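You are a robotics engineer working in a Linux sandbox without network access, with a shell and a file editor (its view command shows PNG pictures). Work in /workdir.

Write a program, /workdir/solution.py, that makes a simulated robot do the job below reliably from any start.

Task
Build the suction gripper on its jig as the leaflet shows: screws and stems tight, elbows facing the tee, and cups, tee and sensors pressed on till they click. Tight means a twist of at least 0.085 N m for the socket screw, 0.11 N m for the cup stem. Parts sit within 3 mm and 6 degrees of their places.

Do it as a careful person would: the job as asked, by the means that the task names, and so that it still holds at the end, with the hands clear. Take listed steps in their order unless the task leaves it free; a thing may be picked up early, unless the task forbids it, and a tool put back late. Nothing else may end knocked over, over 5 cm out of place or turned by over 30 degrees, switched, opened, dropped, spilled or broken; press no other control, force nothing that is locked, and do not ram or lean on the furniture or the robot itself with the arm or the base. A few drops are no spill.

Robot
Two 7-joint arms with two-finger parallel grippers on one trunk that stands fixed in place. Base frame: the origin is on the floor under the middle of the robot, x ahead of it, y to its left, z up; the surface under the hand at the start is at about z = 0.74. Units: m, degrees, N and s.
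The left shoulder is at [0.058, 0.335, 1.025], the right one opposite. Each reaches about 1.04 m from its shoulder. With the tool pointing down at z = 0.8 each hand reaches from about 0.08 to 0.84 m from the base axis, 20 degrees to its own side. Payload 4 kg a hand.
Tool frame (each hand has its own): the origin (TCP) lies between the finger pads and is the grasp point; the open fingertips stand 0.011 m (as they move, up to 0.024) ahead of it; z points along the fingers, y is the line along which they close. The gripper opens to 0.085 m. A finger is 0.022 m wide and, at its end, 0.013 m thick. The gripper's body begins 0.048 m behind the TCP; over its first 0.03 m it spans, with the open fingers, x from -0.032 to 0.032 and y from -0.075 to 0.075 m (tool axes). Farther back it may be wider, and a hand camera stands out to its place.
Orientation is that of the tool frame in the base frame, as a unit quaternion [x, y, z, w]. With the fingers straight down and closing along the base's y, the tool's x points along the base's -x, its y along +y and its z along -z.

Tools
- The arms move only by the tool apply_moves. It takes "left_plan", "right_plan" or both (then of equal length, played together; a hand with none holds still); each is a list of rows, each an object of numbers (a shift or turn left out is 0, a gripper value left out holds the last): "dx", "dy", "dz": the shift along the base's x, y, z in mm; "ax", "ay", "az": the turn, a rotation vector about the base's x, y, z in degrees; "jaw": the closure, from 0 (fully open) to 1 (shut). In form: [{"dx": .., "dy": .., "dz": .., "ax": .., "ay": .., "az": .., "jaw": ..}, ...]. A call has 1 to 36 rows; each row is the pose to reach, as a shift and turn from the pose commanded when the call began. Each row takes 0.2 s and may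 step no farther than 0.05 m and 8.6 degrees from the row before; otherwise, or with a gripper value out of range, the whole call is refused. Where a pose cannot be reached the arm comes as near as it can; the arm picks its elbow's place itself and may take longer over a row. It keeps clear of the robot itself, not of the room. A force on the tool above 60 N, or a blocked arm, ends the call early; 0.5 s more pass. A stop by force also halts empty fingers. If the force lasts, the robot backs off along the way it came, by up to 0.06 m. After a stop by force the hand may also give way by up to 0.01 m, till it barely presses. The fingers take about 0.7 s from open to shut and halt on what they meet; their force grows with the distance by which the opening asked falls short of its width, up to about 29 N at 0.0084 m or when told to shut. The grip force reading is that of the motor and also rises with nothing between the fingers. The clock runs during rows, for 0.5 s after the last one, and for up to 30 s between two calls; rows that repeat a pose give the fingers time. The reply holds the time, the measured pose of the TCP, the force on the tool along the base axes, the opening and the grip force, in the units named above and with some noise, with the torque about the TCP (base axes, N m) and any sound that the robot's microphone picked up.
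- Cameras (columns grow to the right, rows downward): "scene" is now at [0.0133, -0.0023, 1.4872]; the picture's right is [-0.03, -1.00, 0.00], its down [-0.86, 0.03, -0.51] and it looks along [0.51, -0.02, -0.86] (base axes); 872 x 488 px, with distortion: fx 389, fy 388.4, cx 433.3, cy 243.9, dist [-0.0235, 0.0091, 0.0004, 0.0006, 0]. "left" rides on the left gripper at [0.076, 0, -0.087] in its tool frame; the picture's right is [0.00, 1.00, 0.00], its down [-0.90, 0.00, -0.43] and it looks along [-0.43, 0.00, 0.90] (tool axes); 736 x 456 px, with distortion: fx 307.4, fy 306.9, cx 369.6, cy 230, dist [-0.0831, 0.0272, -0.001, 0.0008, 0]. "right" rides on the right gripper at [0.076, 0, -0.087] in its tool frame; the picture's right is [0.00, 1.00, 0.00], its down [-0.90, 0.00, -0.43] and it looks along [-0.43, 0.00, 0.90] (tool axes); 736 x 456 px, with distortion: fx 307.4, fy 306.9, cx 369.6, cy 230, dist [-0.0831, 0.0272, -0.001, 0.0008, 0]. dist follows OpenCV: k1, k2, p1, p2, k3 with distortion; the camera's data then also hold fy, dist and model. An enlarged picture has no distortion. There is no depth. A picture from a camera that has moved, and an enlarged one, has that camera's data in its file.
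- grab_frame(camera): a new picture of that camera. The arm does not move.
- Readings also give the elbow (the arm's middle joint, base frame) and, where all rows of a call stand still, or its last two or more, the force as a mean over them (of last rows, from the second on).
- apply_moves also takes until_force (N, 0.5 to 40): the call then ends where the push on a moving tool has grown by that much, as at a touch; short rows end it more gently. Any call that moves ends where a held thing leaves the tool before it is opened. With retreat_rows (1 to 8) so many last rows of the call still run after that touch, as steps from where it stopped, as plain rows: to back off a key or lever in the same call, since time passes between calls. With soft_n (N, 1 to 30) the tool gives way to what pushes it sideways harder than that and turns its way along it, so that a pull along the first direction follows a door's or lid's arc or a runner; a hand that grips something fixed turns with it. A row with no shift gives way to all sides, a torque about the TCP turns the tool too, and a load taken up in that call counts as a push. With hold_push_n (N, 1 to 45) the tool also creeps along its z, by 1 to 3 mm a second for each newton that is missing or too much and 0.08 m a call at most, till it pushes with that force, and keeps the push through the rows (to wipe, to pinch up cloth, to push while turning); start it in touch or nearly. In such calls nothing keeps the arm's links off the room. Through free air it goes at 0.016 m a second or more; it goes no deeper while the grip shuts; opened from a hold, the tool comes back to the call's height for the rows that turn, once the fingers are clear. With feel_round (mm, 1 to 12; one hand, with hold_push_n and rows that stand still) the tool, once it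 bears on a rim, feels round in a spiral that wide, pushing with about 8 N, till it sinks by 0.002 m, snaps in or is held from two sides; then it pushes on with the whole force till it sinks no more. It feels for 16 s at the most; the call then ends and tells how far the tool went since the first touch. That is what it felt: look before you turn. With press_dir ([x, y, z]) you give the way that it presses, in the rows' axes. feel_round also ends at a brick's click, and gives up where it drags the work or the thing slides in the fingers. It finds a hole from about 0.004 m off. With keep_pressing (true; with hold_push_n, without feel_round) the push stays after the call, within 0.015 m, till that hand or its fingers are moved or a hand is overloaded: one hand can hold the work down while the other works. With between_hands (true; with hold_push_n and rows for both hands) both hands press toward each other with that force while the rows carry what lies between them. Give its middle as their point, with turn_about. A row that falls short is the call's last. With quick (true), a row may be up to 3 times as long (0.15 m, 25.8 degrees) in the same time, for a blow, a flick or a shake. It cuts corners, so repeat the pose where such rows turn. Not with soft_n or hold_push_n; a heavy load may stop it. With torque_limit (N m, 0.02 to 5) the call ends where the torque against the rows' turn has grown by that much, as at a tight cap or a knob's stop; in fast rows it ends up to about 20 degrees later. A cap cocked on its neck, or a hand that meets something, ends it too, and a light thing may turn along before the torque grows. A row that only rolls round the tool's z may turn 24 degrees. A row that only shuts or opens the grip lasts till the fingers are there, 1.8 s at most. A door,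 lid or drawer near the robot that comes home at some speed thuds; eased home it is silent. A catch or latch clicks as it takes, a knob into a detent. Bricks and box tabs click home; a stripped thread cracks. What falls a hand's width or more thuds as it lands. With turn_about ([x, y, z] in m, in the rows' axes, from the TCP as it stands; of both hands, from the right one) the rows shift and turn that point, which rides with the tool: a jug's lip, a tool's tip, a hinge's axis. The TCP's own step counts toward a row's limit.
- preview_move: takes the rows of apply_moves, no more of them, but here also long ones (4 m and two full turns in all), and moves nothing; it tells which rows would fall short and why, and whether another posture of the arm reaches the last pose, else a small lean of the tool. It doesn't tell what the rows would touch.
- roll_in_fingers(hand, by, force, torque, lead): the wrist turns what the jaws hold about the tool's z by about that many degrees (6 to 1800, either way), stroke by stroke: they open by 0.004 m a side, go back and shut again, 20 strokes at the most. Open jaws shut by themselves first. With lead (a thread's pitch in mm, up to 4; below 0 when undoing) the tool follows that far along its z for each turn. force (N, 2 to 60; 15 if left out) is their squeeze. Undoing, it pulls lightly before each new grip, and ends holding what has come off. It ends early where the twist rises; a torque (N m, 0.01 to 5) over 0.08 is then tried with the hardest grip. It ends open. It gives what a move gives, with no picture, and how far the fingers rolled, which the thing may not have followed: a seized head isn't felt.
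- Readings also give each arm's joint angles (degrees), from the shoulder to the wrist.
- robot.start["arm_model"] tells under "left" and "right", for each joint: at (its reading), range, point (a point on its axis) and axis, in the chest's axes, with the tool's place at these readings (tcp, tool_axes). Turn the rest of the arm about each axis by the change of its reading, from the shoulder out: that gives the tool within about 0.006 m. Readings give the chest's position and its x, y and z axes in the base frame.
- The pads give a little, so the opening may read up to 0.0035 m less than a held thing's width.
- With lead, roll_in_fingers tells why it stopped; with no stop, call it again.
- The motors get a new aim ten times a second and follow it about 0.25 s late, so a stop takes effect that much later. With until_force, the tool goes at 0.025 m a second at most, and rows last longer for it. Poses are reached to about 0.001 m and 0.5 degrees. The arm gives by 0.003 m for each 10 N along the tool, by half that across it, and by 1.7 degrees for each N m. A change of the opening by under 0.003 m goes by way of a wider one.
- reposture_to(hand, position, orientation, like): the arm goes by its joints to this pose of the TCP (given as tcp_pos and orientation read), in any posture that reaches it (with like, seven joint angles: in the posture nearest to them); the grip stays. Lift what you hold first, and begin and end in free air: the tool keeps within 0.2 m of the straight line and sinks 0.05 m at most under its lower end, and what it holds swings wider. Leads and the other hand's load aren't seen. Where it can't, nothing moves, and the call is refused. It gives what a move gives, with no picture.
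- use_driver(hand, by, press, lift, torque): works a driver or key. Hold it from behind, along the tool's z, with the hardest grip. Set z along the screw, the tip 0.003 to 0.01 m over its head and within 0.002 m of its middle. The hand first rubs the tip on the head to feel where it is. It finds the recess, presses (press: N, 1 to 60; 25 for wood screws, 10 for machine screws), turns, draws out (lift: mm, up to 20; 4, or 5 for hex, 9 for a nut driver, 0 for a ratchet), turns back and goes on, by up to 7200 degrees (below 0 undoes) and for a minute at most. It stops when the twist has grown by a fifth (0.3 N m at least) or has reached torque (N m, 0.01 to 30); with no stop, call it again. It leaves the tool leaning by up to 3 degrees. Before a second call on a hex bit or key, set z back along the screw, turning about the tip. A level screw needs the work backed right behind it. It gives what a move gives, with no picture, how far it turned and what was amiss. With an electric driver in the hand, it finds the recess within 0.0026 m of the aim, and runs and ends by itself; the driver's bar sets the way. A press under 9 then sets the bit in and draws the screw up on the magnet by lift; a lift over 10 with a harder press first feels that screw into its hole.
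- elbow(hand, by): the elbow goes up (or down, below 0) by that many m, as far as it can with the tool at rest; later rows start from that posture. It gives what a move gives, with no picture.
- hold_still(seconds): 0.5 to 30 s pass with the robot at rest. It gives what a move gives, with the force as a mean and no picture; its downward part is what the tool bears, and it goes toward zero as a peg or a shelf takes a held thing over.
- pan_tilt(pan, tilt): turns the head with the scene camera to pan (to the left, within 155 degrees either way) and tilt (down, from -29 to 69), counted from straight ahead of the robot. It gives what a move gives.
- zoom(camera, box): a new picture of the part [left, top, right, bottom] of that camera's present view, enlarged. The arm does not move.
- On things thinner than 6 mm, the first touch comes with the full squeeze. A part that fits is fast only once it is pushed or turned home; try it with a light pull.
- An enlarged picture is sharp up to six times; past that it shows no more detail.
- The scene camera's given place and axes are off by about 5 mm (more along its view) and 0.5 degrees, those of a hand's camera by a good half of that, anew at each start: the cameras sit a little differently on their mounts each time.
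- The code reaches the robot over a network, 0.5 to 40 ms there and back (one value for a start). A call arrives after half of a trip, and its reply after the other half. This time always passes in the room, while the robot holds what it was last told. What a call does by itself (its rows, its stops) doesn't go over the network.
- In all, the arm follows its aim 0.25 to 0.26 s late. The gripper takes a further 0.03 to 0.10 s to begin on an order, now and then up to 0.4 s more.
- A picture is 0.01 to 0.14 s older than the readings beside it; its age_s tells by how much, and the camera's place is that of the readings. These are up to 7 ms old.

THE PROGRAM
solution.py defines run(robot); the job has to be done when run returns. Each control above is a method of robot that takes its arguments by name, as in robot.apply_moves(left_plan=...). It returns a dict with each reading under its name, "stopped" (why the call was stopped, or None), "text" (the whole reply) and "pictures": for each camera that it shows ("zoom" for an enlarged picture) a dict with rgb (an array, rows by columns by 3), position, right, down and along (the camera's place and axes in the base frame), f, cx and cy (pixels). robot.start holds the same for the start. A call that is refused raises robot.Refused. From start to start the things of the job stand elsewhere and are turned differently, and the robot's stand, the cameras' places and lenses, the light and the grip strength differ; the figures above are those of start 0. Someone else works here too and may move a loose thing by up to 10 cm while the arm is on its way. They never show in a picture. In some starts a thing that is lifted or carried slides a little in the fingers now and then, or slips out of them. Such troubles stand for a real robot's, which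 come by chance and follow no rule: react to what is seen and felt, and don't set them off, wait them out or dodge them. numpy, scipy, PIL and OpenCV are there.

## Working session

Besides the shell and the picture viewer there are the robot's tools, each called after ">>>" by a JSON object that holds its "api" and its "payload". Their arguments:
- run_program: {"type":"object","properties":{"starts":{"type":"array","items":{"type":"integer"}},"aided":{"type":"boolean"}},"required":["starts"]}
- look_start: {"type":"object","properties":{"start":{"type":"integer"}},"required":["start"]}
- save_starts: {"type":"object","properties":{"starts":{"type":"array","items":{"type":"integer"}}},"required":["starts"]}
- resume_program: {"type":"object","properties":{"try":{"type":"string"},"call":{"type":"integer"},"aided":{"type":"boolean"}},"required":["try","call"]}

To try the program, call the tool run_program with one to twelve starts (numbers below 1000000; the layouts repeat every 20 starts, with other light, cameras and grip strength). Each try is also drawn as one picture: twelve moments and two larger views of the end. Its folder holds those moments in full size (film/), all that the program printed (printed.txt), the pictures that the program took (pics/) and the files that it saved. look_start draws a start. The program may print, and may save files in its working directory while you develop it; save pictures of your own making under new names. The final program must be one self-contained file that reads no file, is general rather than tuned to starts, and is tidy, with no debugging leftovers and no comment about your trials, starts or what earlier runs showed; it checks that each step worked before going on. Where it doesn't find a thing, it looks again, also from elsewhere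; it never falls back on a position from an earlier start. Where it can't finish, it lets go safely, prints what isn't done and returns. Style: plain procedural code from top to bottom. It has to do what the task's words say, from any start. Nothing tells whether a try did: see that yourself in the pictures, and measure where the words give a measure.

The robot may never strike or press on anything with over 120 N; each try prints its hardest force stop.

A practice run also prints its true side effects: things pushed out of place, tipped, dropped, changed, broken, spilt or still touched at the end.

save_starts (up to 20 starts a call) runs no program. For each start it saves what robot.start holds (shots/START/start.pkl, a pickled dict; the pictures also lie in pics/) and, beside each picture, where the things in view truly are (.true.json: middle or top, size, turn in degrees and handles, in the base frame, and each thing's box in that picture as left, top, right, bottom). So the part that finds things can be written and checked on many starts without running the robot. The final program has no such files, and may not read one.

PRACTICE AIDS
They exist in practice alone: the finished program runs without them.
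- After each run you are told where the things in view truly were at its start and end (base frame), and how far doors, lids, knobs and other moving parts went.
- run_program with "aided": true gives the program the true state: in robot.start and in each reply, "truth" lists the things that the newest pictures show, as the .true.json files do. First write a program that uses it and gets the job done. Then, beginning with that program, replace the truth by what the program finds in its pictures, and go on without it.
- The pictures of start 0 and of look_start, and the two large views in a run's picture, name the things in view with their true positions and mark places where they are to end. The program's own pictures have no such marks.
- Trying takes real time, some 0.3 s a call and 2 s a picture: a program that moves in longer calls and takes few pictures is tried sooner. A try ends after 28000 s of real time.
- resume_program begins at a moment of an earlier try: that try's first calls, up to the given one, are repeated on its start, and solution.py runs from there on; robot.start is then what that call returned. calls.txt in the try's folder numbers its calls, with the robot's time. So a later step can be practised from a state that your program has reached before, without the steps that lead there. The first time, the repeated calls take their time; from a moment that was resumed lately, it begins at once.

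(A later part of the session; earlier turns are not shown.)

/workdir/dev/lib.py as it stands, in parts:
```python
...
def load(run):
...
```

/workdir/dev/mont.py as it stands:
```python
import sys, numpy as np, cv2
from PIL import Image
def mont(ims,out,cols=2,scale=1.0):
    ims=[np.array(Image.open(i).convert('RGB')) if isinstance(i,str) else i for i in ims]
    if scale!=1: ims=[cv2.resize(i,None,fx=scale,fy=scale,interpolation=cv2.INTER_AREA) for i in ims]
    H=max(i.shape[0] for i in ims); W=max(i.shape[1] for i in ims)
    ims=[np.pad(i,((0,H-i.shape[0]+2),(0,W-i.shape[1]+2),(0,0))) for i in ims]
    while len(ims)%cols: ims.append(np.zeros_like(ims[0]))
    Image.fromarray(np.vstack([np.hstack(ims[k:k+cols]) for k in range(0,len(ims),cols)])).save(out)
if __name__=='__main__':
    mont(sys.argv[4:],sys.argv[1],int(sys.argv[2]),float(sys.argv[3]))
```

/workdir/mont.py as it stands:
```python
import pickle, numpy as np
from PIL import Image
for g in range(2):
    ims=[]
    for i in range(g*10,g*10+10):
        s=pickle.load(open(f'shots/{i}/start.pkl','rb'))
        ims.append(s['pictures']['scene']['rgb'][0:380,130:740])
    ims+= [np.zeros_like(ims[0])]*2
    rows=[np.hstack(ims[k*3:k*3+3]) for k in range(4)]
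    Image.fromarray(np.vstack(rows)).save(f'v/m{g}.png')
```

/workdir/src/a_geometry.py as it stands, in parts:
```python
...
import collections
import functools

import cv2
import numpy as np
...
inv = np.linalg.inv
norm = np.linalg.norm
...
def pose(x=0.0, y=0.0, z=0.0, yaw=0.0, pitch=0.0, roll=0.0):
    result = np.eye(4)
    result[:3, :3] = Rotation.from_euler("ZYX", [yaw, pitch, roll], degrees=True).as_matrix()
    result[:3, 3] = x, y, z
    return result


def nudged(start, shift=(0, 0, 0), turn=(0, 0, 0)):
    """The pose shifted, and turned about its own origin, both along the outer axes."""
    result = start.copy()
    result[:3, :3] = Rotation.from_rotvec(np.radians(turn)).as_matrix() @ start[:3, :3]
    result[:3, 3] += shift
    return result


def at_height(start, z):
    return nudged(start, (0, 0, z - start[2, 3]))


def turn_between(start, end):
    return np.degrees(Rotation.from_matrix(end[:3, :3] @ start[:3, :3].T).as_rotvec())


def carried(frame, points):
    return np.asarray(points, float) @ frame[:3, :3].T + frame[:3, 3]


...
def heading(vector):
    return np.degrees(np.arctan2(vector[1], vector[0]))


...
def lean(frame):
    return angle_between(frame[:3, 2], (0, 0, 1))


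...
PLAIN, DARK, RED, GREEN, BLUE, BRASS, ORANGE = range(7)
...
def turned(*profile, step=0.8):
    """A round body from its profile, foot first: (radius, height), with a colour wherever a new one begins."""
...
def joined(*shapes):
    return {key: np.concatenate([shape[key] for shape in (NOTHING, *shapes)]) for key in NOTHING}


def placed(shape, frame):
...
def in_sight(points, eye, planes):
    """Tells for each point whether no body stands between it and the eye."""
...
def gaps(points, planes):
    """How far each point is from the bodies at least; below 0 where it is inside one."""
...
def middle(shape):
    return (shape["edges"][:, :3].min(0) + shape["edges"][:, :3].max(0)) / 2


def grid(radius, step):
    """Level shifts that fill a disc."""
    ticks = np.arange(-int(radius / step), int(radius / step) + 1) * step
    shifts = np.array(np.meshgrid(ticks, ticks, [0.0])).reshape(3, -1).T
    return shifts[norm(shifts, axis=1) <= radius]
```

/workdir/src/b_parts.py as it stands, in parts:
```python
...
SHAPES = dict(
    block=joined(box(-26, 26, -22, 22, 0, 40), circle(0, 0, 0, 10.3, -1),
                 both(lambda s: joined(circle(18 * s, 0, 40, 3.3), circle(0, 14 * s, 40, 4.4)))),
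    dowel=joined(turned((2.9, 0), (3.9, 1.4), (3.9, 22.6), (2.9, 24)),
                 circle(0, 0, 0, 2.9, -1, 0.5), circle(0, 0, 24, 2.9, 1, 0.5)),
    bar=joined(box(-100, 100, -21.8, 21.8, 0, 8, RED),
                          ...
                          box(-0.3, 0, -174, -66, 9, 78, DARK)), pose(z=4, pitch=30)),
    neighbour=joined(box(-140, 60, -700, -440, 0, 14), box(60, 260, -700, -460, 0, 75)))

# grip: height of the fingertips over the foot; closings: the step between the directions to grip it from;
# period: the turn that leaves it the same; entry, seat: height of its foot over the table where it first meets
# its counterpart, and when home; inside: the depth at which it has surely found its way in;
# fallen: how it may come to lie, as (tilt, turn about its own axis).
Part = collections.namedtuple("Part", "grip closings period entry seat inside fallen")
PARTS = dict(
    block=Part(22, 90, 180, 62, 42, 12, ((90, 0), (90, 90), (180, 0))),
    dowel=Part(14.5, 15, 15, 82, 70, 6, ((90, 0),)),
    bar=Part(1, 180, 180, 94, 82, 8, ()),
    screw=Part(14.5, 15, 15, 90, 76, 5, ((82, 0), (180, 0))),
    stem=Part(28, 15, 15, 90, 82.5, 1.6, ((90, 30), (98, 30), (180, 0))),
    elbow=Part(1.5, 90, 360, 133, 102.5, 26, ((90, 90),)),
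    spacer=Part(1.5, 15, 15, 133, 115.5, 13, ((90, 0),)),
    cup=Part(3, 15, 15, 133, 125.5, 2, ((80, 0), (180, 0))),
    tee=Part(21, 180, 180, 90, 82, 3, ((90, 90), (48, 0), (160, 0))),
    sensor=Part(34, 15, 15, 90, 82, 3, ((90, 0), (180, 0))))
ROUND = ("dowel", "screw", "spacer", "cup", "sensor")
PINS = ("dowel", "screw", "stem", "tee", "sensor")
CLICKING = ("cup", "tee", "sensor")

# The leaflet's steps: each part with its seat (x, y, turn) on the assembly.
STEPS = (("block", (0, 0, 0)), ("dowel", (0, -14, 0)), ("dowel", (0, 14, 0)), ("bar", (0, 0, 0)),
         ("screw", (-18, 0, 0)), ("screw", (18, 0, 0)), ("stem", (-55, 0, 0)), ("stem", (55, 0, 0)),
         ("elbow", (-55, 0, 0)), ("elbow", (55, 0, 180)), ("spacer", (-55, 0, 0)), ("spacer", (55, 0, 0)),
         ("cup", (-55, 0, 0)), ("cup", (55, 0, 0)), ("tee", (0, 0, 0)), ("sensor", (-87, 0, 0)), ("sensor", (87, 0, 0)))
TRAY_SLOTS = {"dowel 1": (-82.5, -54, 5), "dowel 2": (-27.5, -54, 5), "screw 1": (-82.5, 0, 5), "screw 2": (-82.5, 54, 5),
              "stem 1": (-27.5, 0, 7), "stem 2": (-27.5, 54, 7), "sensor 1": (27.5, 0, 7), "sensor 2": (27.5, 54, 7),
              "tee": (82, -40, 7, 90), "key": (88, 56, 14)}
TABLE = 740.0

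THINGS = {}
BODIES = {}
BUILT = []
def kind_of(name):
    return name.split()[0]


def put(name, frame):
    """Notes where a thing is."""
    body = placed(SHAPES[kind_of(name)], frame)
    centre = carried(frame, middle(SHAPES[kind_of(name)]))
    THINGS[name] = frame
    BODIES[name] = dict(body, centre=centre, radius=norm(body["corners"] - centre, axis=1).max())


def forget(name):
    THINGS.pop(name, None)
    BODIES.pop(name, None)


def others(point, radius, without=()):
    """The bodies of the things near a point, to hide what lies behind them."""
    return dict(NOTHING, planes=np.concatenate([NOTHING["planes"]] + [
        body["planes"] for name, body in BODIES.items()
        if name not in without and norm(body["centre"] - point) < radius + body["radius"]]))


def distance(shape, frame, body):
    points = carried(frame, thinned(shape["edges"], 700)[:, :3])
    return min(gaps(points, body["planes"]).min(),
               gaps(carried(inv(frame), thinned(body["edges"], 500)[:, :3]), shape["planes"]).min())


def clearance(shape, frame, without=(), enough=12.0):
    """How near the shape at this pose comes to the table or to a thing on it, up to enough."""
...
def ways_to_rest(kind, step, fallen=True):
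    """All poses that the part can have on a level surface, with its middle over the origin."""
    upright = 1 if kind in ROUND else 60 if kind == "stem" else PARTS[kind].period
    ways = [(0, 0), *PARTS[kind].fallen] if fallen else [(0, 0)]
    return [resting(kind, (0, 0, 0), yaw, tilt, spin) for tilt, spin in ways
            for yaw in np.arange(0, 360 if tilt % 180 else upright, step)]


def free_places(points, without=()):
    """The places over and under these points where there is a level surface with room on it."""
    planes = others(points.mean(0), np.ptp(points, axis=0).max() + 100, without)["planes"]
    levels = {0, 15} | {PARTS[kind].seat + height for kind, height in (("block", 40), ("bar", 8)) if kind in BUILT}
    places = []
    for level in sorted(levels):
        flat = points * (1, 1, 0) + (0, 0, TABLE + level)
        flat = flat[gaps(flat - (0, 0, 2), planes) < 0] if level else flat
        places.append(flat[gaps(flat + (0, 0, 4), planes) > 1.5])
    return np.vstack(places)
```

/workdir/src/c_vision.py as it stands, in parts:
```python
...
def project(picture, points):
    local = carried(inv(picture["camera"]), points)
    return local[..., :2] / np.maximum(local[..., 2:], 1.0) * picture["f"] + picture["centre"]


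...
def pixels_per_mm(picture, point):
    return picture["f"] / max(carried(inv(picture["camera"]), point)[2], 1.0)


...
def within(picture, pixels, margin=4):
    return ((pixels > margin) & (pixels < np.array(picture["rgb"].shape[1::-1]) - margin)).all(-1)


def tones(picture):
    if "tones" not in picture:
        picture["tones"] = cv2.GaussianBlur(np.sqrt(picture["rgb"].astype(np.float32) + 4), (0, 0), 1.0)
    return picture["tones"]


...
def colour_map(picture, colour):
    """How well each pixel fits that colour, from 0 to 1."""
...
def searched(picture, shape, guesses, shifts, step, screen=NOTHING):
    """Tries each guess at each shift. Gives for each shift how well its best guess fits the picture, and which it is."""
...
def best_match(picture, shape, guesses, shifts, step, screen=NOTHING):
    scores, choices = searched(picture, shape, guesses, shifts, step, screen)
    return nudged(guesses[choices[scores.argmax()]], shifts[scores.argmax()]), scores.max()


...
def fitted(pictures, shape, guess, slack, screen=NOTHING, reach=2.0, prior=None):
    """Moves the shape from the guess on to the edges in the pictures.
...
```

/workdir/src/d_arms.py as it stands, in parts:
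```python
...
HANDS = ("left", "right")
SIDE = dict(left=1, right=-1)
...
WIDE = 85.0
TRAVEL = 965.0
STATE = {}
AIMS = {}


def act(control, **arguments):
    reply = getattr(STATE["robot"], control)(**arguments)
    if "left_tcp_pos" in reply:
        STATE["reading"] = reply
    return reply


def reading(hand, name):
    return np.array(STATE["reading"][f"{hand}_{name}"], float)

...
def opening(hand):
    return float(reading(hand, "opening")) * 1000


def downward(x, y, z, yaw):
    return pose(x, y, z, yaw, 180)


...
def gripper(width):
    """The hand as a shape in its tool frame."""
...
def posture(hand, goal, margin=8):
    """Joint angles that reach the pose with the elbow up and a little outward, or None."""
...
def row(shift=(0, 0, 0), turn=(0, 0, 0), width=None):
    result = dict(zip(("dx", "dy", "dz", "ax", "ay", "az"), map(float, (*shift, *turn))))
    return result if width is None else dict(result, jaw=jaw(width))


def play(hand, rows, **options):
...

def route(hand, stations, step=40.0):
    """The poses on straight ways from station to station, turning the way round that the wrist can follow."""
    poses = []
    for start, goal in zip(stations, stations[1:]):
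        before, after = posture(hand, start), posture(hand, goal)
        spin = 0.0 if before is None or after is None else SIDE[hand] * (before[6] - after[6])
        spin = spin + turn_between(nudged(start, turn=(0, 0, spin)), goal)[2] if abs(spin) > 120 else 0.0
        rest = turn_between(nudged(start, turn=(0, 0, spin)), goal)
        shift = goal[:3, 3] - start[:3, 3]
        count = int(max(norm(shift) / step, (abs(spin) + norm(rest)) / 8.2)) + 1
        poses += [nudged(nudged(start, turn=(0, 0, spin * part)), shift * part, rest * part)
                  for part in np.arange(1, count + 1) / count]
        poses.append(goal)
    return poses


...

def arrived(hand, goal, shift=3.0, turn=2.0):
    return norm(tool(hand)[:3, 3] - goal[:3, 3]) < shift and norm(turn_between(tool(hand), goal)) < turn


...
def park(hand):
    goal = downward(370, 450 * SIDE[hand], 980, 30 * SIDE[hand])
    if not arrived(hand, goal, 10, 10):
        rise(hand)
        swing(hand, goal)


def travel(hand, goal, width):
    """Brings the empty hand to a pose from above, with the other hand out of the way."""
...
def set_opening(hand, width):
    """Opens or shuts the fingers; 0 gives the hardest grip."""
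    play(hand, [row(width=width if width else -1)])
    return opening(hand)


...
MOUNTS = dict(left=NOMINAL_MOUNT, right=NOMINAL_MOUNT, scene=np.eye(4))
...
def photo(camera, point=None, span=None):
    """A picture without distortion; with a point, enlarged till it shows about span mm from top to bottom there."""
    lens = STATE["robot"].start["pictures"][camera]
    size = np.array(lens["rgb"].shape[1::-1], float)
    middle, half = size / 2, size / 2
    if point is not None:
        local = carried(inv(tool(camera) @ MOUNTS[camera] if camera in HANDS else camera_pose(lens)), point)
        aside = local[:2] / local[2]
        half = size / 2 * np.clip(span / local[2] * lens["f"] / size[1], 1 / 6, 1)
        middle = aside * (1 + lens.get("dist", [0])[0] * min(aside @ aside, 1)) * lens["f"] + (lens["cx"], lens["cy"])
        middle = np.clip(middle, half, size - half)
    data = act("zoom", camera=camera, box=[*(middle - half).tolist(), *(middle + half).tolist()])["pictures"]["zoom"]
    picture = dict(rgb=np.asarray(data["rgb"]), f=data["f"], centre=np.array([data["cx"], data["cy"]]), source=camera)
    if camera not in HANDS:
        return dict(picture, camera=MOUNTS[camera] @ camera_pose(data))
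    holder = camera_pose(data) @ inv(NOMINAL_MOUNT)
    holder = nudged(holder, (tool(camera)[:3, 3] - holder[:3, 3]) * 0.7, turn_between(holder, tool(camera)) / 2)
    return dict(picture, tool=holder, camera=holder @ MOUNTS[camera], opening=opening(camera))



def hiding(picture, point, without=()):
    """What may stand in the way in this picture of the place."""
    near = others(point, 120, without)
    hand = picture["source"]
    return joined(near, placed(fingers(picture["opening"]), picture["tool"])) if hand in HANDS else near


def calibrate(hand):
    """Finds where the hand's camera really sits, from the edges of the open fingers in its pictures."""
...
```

```bash
cd /workdir && python3 - <<'E'
import re
p='src/b_parts.py'; s=open(p).read()
a=s.index('# grip: height of the fingertips'); b=s.index('TRAY_SLOTS =')
s=s[:a]+'''# grip: height of the fingertips over the foot; closings: the step between the directions to grip it from;
# period: the turn that leaves it the same; entry, seat: height of its foot over the table where it first meets
# its counterpart, and when home; inside: the depth at which it has found its way in;
# fallen: how it may come to lie, as (tilt, turn about its own axis).
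Part = collections.namedtuple("Part", "grip closings period entry seat inside fallen")
PARTS = dict(
    block=Part(22, 90, 180, 62, 42, 18, ((90, 0), (90, 90), (180, 0))),
    dowel=Part(14.5, 15, 15, 82, 70, 9, ((90, 0),)),
    bar=Part(1.3, 180, 180, 94, 82, 10, ((8, 0), (18, 0), (30, 0), (20, 90))),
    screw=Part(14.5, 15, 15, 90, 76, 5, ((82, 0), (180, 0))),
    stem=Part(28, 15, 15, 90, 82.5, 1.8, ((90, 30), (98, 30))),
    elbow=Part(1.5, 90, 360, 133, 102.5, 4, ((90, 90),)),
    spacer=Part(1.5, 15, 15, 133, 115.5, 4, ((90, 0),)),
    cup=Part(3, 15, 15, 133, 125.5, 1.8, ((80, 0), (180, 0))),
    tee=Part(21, 180, 180, 90, 82, 1.8, ((90, 90),)),
    sensor=Part(34, 15, 15, 90, 82, 1.8, ((90, 0), (180, 0))))
ROUND = ("dowel", "screw", "spacer", "cup", "sensor")
PINS = ("dowel", "screw", "stem", "tee", "sensor")
CLICKING = ("cup", "tee", "sensor")

# length: how far it screws in; strokes: the long turns that run it down; tight: the twist in N m that the job asks for.
Thread = collections.namedtuple("Thread", "length strokes tight")
THREADS = dict(screw=Thread(5.5, 7, 0.085), stem=Thread(3.7, 4, 0.11))

# The leaflet's steps: each part with its seat (x, y, turn) on the assembly.
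STEPS = {"block": (0, 0, 0), "dowel 1": (0, -14, 0), "dowel 2": (0, 14, 0), "bar": (0, 0, 0),
         "screw 1": (-18, 0, 0), "screw 2": (18, 0, 0), "stem 1": (-55, 0, 0), "stem 2": (55, 0, 0),
         "elbow 1": (-55, 0, 0), "elbow 2": (55, 0, 180), "spacer 1": (-55, 0, 0), "spacer 2": (55, 0, 0),
         "cup 1": (-55, 0, 0), "cup 2": (55, 0, 0), "tee": (0, 0, 0), "sensor 1": (-87, 0, 0), "sensor 2": (87, 0, 0)}
'''+s[b:]
s=s.replace('''THINGS = {}
BODIES''','''STATE = {}
THINGS = {}
BODIES''')
s=s.replace('''def forget(name):
    THINGS.pop(name, None)
    BODIES.pop(name, None)
''','''def forget(name):
    THINGS.pop(name, None)
    BODIES.pop(name, None)


def seat_of(name, lift=0.0, assembly=None):
    """The part's pose when it is built in, or that far over it."""
    x, y, yaw = STEPS[name]
    return (STATE["assembly"] if assembly is None else assembly) @ pose(x, y, PARTS[kind_of(name)].seat + lift, yaw)


def note_assembly(frame):
    """Notes where the spigot is and how the parts on it are turned."""
    STATE["assembly"] = pose(*frame[:2, 3], TABLE, heading(frame[:3, 0]))
    put("jig", pose(*frame[:2, 3], TABLE, heading(THINGS["jig"][:3, 0])))
    for name in BUILT:
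        put(name, seat_of(name))
''')
a=s.index('def free_places')
s=s[:a]+'''def free_places(kind, points):
    """The places over and under these points where such a part may have come to rest."""
    points = points * (1, 1, 0) + (0, 0, TABLE)
    planes = others(points.mean(0), np.ptp(points, axis=0).max() + 100)["planes"]
    levels = {0, 15} | {PARTS[name].seat + height for name, height in (("block", 40), ("bar", 8)) if name in BUILT}
    places = []
    for level in sorted(levels):
        flat = points + (0, 0, level)
        flat = flat[gaps(flat - (0, 0, 2), planes) < 0] if level else flat
        places.append(flat[gaps(flat + (0, 0, 5), planes) > 0.5])
    if kind == "bar":
        places.append(points + (0, 0, 16))
    for name, slot in TRAY_SLOTS.items():
        place = carried(THINGS["tray"], [slot[:3]])
        if kind_of(name) == kind and name not in THINGS and norm((points - place)[:, :2], axis=1).min() < 5:
            places.append(place + grid(2, 1))
    return np.vstack(places)
'''
open(p,'w').write(s)

p='src/d_arms.py'; s=open(p).read()
s=s.replace('STATE = {}\nAIMS','AIMS')
s=s.replace('''        STATE["reading"] = reply
    return reply
''','''        STATE["reading"] = reply
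    for line in reply["text"].splitlines():
        if "heard" in line and ("snap" in line or "click" in line):
            STATE["clicked"] = True
    return reply
''')
a=s.index('def route('); b=s.index('def arrived(')
s=s[:a]+'''def route(start, goal, step=40.0, spin=0.0):
    """The poses on the straight way to the goal. A wide spin tells which way round to turn."""
    spin = spin + turn_between(nudged(start, turn=(0, 0, spin)), goal)[2] if abs(spin) > 90 else 0.0
    rest = turn_between(nudged(start, turn=(0, 0, spin)), goal)
    shift = goal[:3, 3] - start[:3, 3]
    count = int(max(norm(shift) / step, (abs(spin) + norm(rest)) / 8.2)) + 1
    return [nudged(nudged(start, turn=(0, 0, spin * part)), shift * part, rest * part)
            for part in np.arange(1, count + 1) / count]


def follow(hand, poses, width=None, **options):
    """Moves the tool through the poses, and gives the last reply."""
    poses = list(poses)
    while True:
        start, rows = AIMS[hand][0], []
        while poses and len(rows) < 36 and norm(turn_between(start, poses[0])) < 170:
            frame = poses.pop(0)
            rows.append(row(frame[:3, 3] - start[:3, 3], turn_between(start, frame), width))
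        reply = play(hand, rows, **options)
        if reply["stopped"] or not poses:
            return reply


def glide(hand, *stations, width=None, step=40.0, **options):
    """Moves the tool straight from station to station."""
    poses = []
    for start, goal in zip((AIMS[hand][0], *stations), stations):
        poses += route(start, goal, step) + [goal] * ("until_force" not in options)
    return follow(hand, poses, width, **options)


'''+s[b:]
s=s.replace('''    return dict(picture, tool=holder, camera=holder @ MOUNTS[camera], opening=opening(camera))



''','''    return dict(picture, tool=holder, camera=holder @ MOUNTS[camera], opening=opening(camera))


''')
open(p,'w').write(s)
E
cat > src/e_survey.py <<'E'


# ---------------------------------------------------------------- finding the things

def overview():
    """Enlarged pictures of the whole work area from the head, with both arms out of the way."""
    for hand in HANDS:
        park(hand)
    return [photo("scene", point, 330) for point in STATE["views"]]


def work_area(step):
    ticks = np.meshgrid(np.arange(-215, 300, step), np.arange(-440, 480, step), [0.0])
    return np.array(ticks).reshape(3, -1).T + STATE["views"][1]


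def size_of(kind):
    return norm(np.ptp(SHAPES[kind]["corners"], axis=0))


def search_step(kind):
    return 4.0 if size_of(kind) > 75 else 2.5


def near_marks(picture, marks, places, reach):
    """Tells for each place whether the picture has a marked pixel within reach of it."""
    apart = cv2.distanceTransform((~marks).astype(np.uint8), cv2.DIST_L2, 3)
    columns, rows = np.clip(project(picture, places + (0, 0, 5)), 0, np.array(marks.shape[::-1]) - 1).astype(int).T
    return apart[rows, columns] < reach * pixels_per_mm(picture, places.mean(0))


def changes(picture, before):
    now, then = (cv2.GaussianBlur(tones(item), (0, 0), 1.0) for item in (picture, before))
    change = norm(now * np.median(then / now, axis=(0, 1)) - then, axis=2)
    return change > max(0.8, 4 * np.median(change))


def sightings(kind, pictures, points, step, fallen=True, before=None, count=4):
    """The likeliest poses of such a part near these points, the best first, each with its score and its picture."""
    shape = SHAPES[kind]
    guesses = ways_to_rest(kind, np.degrees(2.6 * step / size_of(kind)), fallen)
    places = free_places(kind, points)
    colours = [colour for colour in shape["skin"][:, 6] if colour != PLAIN]
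    nearest = np.argmin([norm(project(picture, places) / picture["rgb"].shape[1::-1] - 0.5, axis=1)
                         for picture in pictures], axis=0)
    found = []
    for i, picture in enumerate(pictures):
        shifts = places[(nearest == i) & within(picture, project(picture, places))]
        if len(shifts) and colours:
            shifts = shifts[near_marks(picture, colour_map(picture, colours[0]) > 0.3, shifts, 45 if kind in PINS else 12)]
        if len(shifts) and before:
            shifts = shifts[near_marks(picture, changes(picture, before[i]), shifts, 6)]
        if len(shifts):
            scores, choices = searched(picture, shape, guesses, shifts, step, hiding(picture, shifts.mean(0), radius=400))
            for _ in range(count):
                best = scores.argmax()
                found.append((scores[best], nudged(guesses[choices[best]], shifts[best]), picture))
                scores[(norm(shifts - shifts[best], axis=1) < 8 * step) & (abs(shifts[:, 2] - shifts[best, 2]) < 3)] = 0
    return sorted((item for item in found if item[0] > 0.15), key=lambda item: -item[0])[:count]


def centred(kind, frame):
    """The part's shape about its middle, and the pose of that middle."""
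    centre = pose(*middle(SHAPES[kind]))
    return placed(SHAPES[kind], inv(centre)), frame @ centre


def fitted_part(pictures, kind, frame, slack, screen, reach=2.0):
    shape, guess = centred(kind, frame)
    seen, share = fitted(pictures, shape, guess, slack, screen, reach)
    return seen @ inv(guess) @ frame, share


def find_fixture(name, picture, centre, yaws, radius, step):
    guesses = [pose(*centre[:2], TABLE, yaw) for yaw in yaws]
    frame, _ = best_match(picture, SHAPES[name], guesses, grid(radius, step), step)
    frame, share = fitted([picture], SHAPES[name], frame, (2 * step, 2 * step, 0, 0, 0, 4), reach=step)
    put(name, frame)
    return share > 0.3


def measure_fixture(name, hand):
    """Looks at the jig or the tray from close by."""
    frame = THINGS[name]
    travel(hand, downward(*frame[:2, 3] + (15, 0), TRAVEL - 30, 0), WIDE)
    picture = photo(hand, frame[:3, 3], 300)
    screen = hiding(picture, frame[:3, 3], [name])
    frame, _ = best_match(picture, SHAPES[name], [nudged(frame, turn=(0, 0, a)) for a in (-2, 0, 2)], grid(30, 2), 2, screen)
    frame, share = fitted([picture], SHAPES[name], frame, (3, 3, 0, 0, 0, 2), screen)
    put(name, frame)
    return share > 0.4


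def find_loose_parts(pictures):
    for name in ("bar", "block", "cup 1", "cup 2", "elbow 1", "elbow 2", "spacer 1", "spacer 2"):
        kind = kind_of(name)
        step, best = search_step(kind), 0.2
        for score, frame, picture in sightings(kind, pictures, work_area(step), step, False):
            frame = at_height(frame, TABLE + 16) if kind == "bar" else frame
            screen = others(frame[:3, 3], 120, [name])
            frame, share = fitted_part([picture], kind, frame, (6, 6, 0, 0, 0, 8), screen, 1.5 * step)
            if score * share > best:
                best = score * share
                put(name, frame)
        if name == "bar" and name in THINGS:
            put("rest", at_height(THINGS["bar"], TABLE))


def survey():
    """Sets up the cameras and finds all things. Tells whether the jig and the tray were found."""
    for hand in HANDS:
        park(hand)
        set_opening(hand, WIDE)
        calibrate(hand)
    MOUNTS["scene"] = np.eye(4)
    wide, near = photo("scene"), photo("scene", (450, 0, TABLE), 620)
    if not find_fixture("jig", near, (450, 0), range(60, 121, 5), 260, 6):
        return False
    if not find_fixture("tray", near, THINGS["jig"][:2, 3] + (40, 230), range(-44, 45, 4), 150, 6):
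        return False
    STATE["views"] = [THINGS["jig"][:3, 3] + (55, y, 0) for y in (-270, 0, 270)]
    pictures = overview()
    rough = THINGS["jig"][:3, 3] + THINGS["tray"][:3, 3]
    if not (measure_fixture("tray", "left") and measure_fixture("jig", "left")):
        return False

    centre = pose(*(THINGS["jig"][:3, 3] + THINGS["tray"][:3, 3]) / 2)
    known = placed(joined(BODIES["jig"], BODIES["tray"]), inv(centre))
    seen, _ = fitted([near, *pictures], known, pose(*rough / 2), (10, 10, 8, 0.5, 0.5, 0.7), reach=6)
    MOUNTS["scene"] = centre @ inv(seen)
    for picture in (wide, *pictures):
        picture["camera"] = MOUNTS["scene"] @ picture["camera"]
    STATE["overview"] = pictures

    note_assembly(THINGS["jig"])
    find_fixture("leaflet", wide, THINGS["jig"][:2, 3] + (270, 0), range(-30, 31, 3), 220, 8)
    put("neighbour", pose(*THINGS["jig"][:3, 3]))
    for name, slot in TRAY_SLOTS.items():
        put(name, THINGS["tray"] @ pose(*slot))
    find_loose_parts(pictures)
    return True


def look(hand, name):
    """Measures a part from close by, near where it was thought to be. Tells whether it is there."""
    kind, centre = kind_of(name), BODIES[name]["centre"]
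    picture = photo(hand, centre, min(size_of(kind) + 50, 190))
    screen = hiding(picture, centre, [name])
    shape, guess = centred(kind, THINGS[name])
    span = 0 if kind in ROUND and lean(guess) < 10 else 30 if kind == "stem" else 12
    turns = np.linspace(-span, span, 1 + 2 * int(span * size_of(kind) / 250))
    seen, score = best_match(picture, shape, [nudged(guess, turn=(0, 0, a)) for a in turns], grid(14, 1), 1, screen)
    seen, share = fitted([picture], shape, seen, (2, 2, 0, 0, 0, 8), screen, 1.5)
    if score < 0.25 or share < 0.45:
        return False
    put(name, seen @ inv(guess) @ THINGS[name])
    return True


def viewpoints(point):
    """Pairs of a hand and a pose from which its camera sees the place, from one side after another."""
    hand = "left" if point[1] > THINGS["jig"][1, 3] - 60 else "right"
    for yaw in (0, 90, 180, 45, 135, -90, -135):
        goal = downward(*point[:2], TRAVEL - 25, yaw * SIDE[hand]) @ pose(x=55)
        eye = carried(goal, MOUNTS[hand][:3, 3])
        if (posture(hand, goal) is not None and clearance(gripper(WIDE), goal) > 10
                and in_sight(np.array([point]), eye, others(point, 150)["planes"])[0]):
            yield hand, goal


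def examine(name, point, radius=20):
    """Looks at a place from two sides, and notes the part's pose if it lies there."""
    kind, pictures = kind_of(name), []
    for hand, goal in itertools.islice(viewpoints(point), 2):
        travel(hand, goal, WIDE)
        pictures.append(photo(hand, point, size_of(kind) + 2 * radius + 20))
    step, best = search_step(kind) / 2, 0.5
    screen = others(point, 150)
    for picture in pictures:
        for score, frame, _ in sightings(kind, [picture], point + grid(radius, step), step, count=3):
            frame, _ = fitted_part(pictures, kind, frame, (4, 4, 2, 8, 8, 10), screen, 3 * step)
            share = np.mean([fitted_part([view], kind, frame, (1, 1, 0, 0, 0, 1), screen, 1.2)[1] for view in pictures])
            if score > 0.25 and share + 0.2 * (score - 0.5) > best and clearance(SHAPES[kind], frame, [name, "tray"]) > -3:
                best = share + 0.2 * (score - 0.5)
                put(name, frame)
    return name in THINGS


def sightings_from_hand(kind, point):
    for hand, goal in itertools.islice(viewpoints(point), 1):
        travel(hand, goal, WIDE)
        step = search_step(kind)
        yield from sightings(kind, [photo(hand, point, 280)], point + grid(140, step), step, count=3)


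def leads(kind, last):
    """Sightings of a part that has gone: near where it was last, from the head, and then from the hands all over."""
    yield from (item for item in sightings_from_hand(kind, last) if item[0] > 0.45)
    pictures, step = overview(), search_step(kind)
    for before in (STATE["overview"], None):
        yield from sightings(kind, pictures, work_area(step), step, before=before, count=3)
    for point in sorted(work_area(150) + (60, 60, 20), key=lambda point: norm(point - last)):
        yield from (item for item in sightings_from_hand(kind, point) if item[0] > 0.35)


def search(name, last):
    """Looks for a part that is not where it was. Tells whether it was found."""
    kind, tried = kind_of(name), []
    for _, frame, _ in leads(kind, last):
        point = carried(frame, middle(SHAPES[kind]))
        if all(norm(point - other) > 10 for other in tried):
            if examine(name, point):
                return True
            tried.append(point)
    return False
E
python3 - <<'E'
p='/workdir/src/d_arms.py'; s=open(p).read()
s=s.replace('''def hiding(picture, point, without=()):
    """What may stand in the way in this picture of the place."""
    near = others(point, 120, without)''','''def hiding(picture, point, without=(), radius=120):
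    """What may stand in the way in this picture of the place."""
    near = others(point, radius, without)''')
open(p,'w').write(s)
p='/workdir/src/a_geometry.py'; s=open(p).read()
s=s.replace('import functools\n','import functools\nimport itertools\n')
open(p,'w').write(s)
E
cat /tmp/bash_jobs.1000/73fdc523dccc/stdout | tail -30; ls /tmp/*.py dev/t*.py 2>/dev/null; python3 - <<'E'
exec(open('/workdir/dev/lib.py').read())
P=load('017_start0'); print([(p['source'],p['tag'],p['point'],p['rgb'].shape) for p in P]); print(P[-1]['truth'][:2])
E
```

```text
 0 |ba 0.55/0.33 0.21 d5 13s |bl 0.57/0.35 0.88 d13 5s |cu 0.64/0.57 0.90 d12 1s |cu 0.57/0.17 0.91 d13 0s |el 0.57/0.42 0.84 d14 16s |el 0.42/0.37 0.86 d12 17s |sp 0.72/0.64 0.00 d67 1s |sp 0.64/0.50 0.85 d11 1s
 1 |ba 0.68/0.32 0.30 d15 15s |bl 0.55/0.41 0.86 d7 5s |cu 0.67/0.64 0.91 d7 0s |cu 0.65/0.26 0.89 d8 0s |el 0.55/0.51 0.73 d8 16s |el 0.51/0.29 0.91 d8 16s |sp 0.77/0.70 0.00 d72 1s |sp 0.70/0.55 0.00 d130 1s
 2 |ba 0.59/0.34 0.21 d15 14s |bl 0.57/0.31 0.87 d6 5s |cu 0.67/0.56 0.96 d5 0s |cu 0.56/0.17 0.89 d5 0s |el 0.48/0.37 0.82 d5 16s |el 0.37/0.31 0.72 d6 16s |sp 0.63/0.56 0.75 d5 1s |sp 0.56/0.52 0.00 d408 1s
 3 |ba 0.63/0.33 0.22 d19 11s |bl 0.60/0.32 0.88 d4 4s |cu 0.69/0.51 0.87 d6 0s |cu 0.51/0.26 0.87 d4 0s |el 0.49/0.48 0.85 d5 12s |el 0.48/0.36 0.76 d4 13s |sp 0.78/0.67 0.00 d468 1s |sp 0.78/0.67 0.00 d468 1s
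 4 |ba 0.66/0.34 0.21 d13 13s |bl 0.50/0.35 0.86 d4 4s |cu 0.71/0.62 0.91 d3 0s |cu 0.62/0.22 0.89 d3 1s |el 0.58/0.58 0.61 d1 15s |el 0.58/0.33 0.77 d3 15s |sp 0.74/0.57 0.81 d3 1s |sp 0.57/0.54 0.74 d2 1s
 5 |ba 0.59/0.34 0.23 d19 14s |bl 0.60/0.34 0.89 d4 4s |cu 0.61/0.56 0.90 d9 0s |cu 0.56/0.25 0.92 d9 0s |el 0.54/0.51 0.74 d6 16s |el 0.51/0.24 0.87 d7 16s |sp 0.49/0.48 0.00 d187 1s |sp 0.49/0.48 0.00 d187 1s
 6 |ba 0.60/0.35 0.20 d12 13s |bl 0.59/0.54 0.75 d5 4s |cu 0.62/0.60 0.85 d4 0s |cu 0.60/0.24 0.90 d5 0s |el 0.49/0.43 0.85 d4 15s |el 0.43/0.21 0.76 d5 19s |sp 0.55/0.50 0.00 d215 1s |sp 0.55/0.50 0.00 d215 1s
 7 |ba 0.58/0.33 0.20 d17 16s |bl 0.60/0.36 0.91 d10 6s |cu 0.64/0.54 0.85 d12 1s |cu 0.55/0.24 0.89 d11 1s |el 0.46/0.45 0.89 d11 22s |el 0.45/0.32 0.81 d11 23s |sp 0.80/0.62 0.84 d11 1s |sp 0.62/0.61 0.00 d368 1s
 8 |ba 0.64/0.37 0.21 d15 13s |bl 0.59/0.41 0.82 d2 5s |cu 0.64/0.64 0.85 d1 1s |cu 0.64/0.18 0.87 d2 1s |el 0.50/0.28 0.69 d4 16s |el 0.28/0.23 0.39 d213 16s |sp 0.64/0.58 0.76 d2 1s |sp 0.58/0.52 0.00 d499 1s
 9 |ba 0.65/0.37 0.17 d7 15s |bl 0.56/0.37 0.83 d14 5s |cu 0.67/0.66 0.86 d12 0s |cu 0.66/0.20 0.82 d11 0s |el 0.70/0.56 0.38 d24 16s |el 0.56/0.36 0.67 d13 17s |sp 0.60/0.58 0.82 d11 1s |sp 0.58/0.57 0.73 d15 1s
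10 |ba 0.71/0.33 0.15 d2 12s |bl 0.52/0.33 0.90 d11 5s |cu 0.68/0.60 0.70 d10 1s |cu 0.60/0.24 0.86 d9 0s |el 0.48/0.46 0.78 d12 16s |el 0.46/0.21 0.88 d11 18s |sp 0.71/0.59 0.72 d8 1s |sp 0.59/0.49 0.75 d9 1s
11 |ba 0.68/0.35 0.22 d17 14s |bl 0.73/0.60 0.78 d5 5s |cu 0.65/0.59 0.80 d5 1s |cu 0.59/0.18 0.90 d6 1s |el 0.53/0.48 0.81 d4 15s |el 0.48/0.45 0.50 d3 19s |sp 0.74/0.53 0.00 d103 1s |sp 0.53/0.53 0.75 d4 1s
/tmp/a.py
[('left', 'finger', array([390.31, 407.52, 987.91]), (454, 736, 3)), ('left', 'finger', array([344.13, 487.09, 987.68]), (454, 736, 3)), ('right', 'finger', array([ 343.9 , -488.56,  986.79]), (454, 736, 3)), ('right', 'finger', array([ 389.92, -408.9 ,  987.2 ]), (454, 736, 3)), ('scene', 'scene', None, (487, 872, 3)), ('scene', 'scene', (450, 0, 740), (487, 872, 3)), ('scene', 'scene', (470, -200, 740), (487, 872, 3)), ('scene', 'scene', (470, 200, 740), (487, 872, 3))]
[{'name': 'head block', 'centre': [0.432, -0.237, 0.76], 'size': [0.052, 0.044, 0.04], 'yaw': -149.0, 'tilt': 0, 'foot_top_z': [0.74, 0.78]}, {'name': 'cross bar', 'centre': [0.561, 0.036, 0.76], 'size': [0.2, 0.044, 0.008], 'yaw': -108.0, 'tilt': 0, 'foot_top_z': [0.756, 0.764]}]
```

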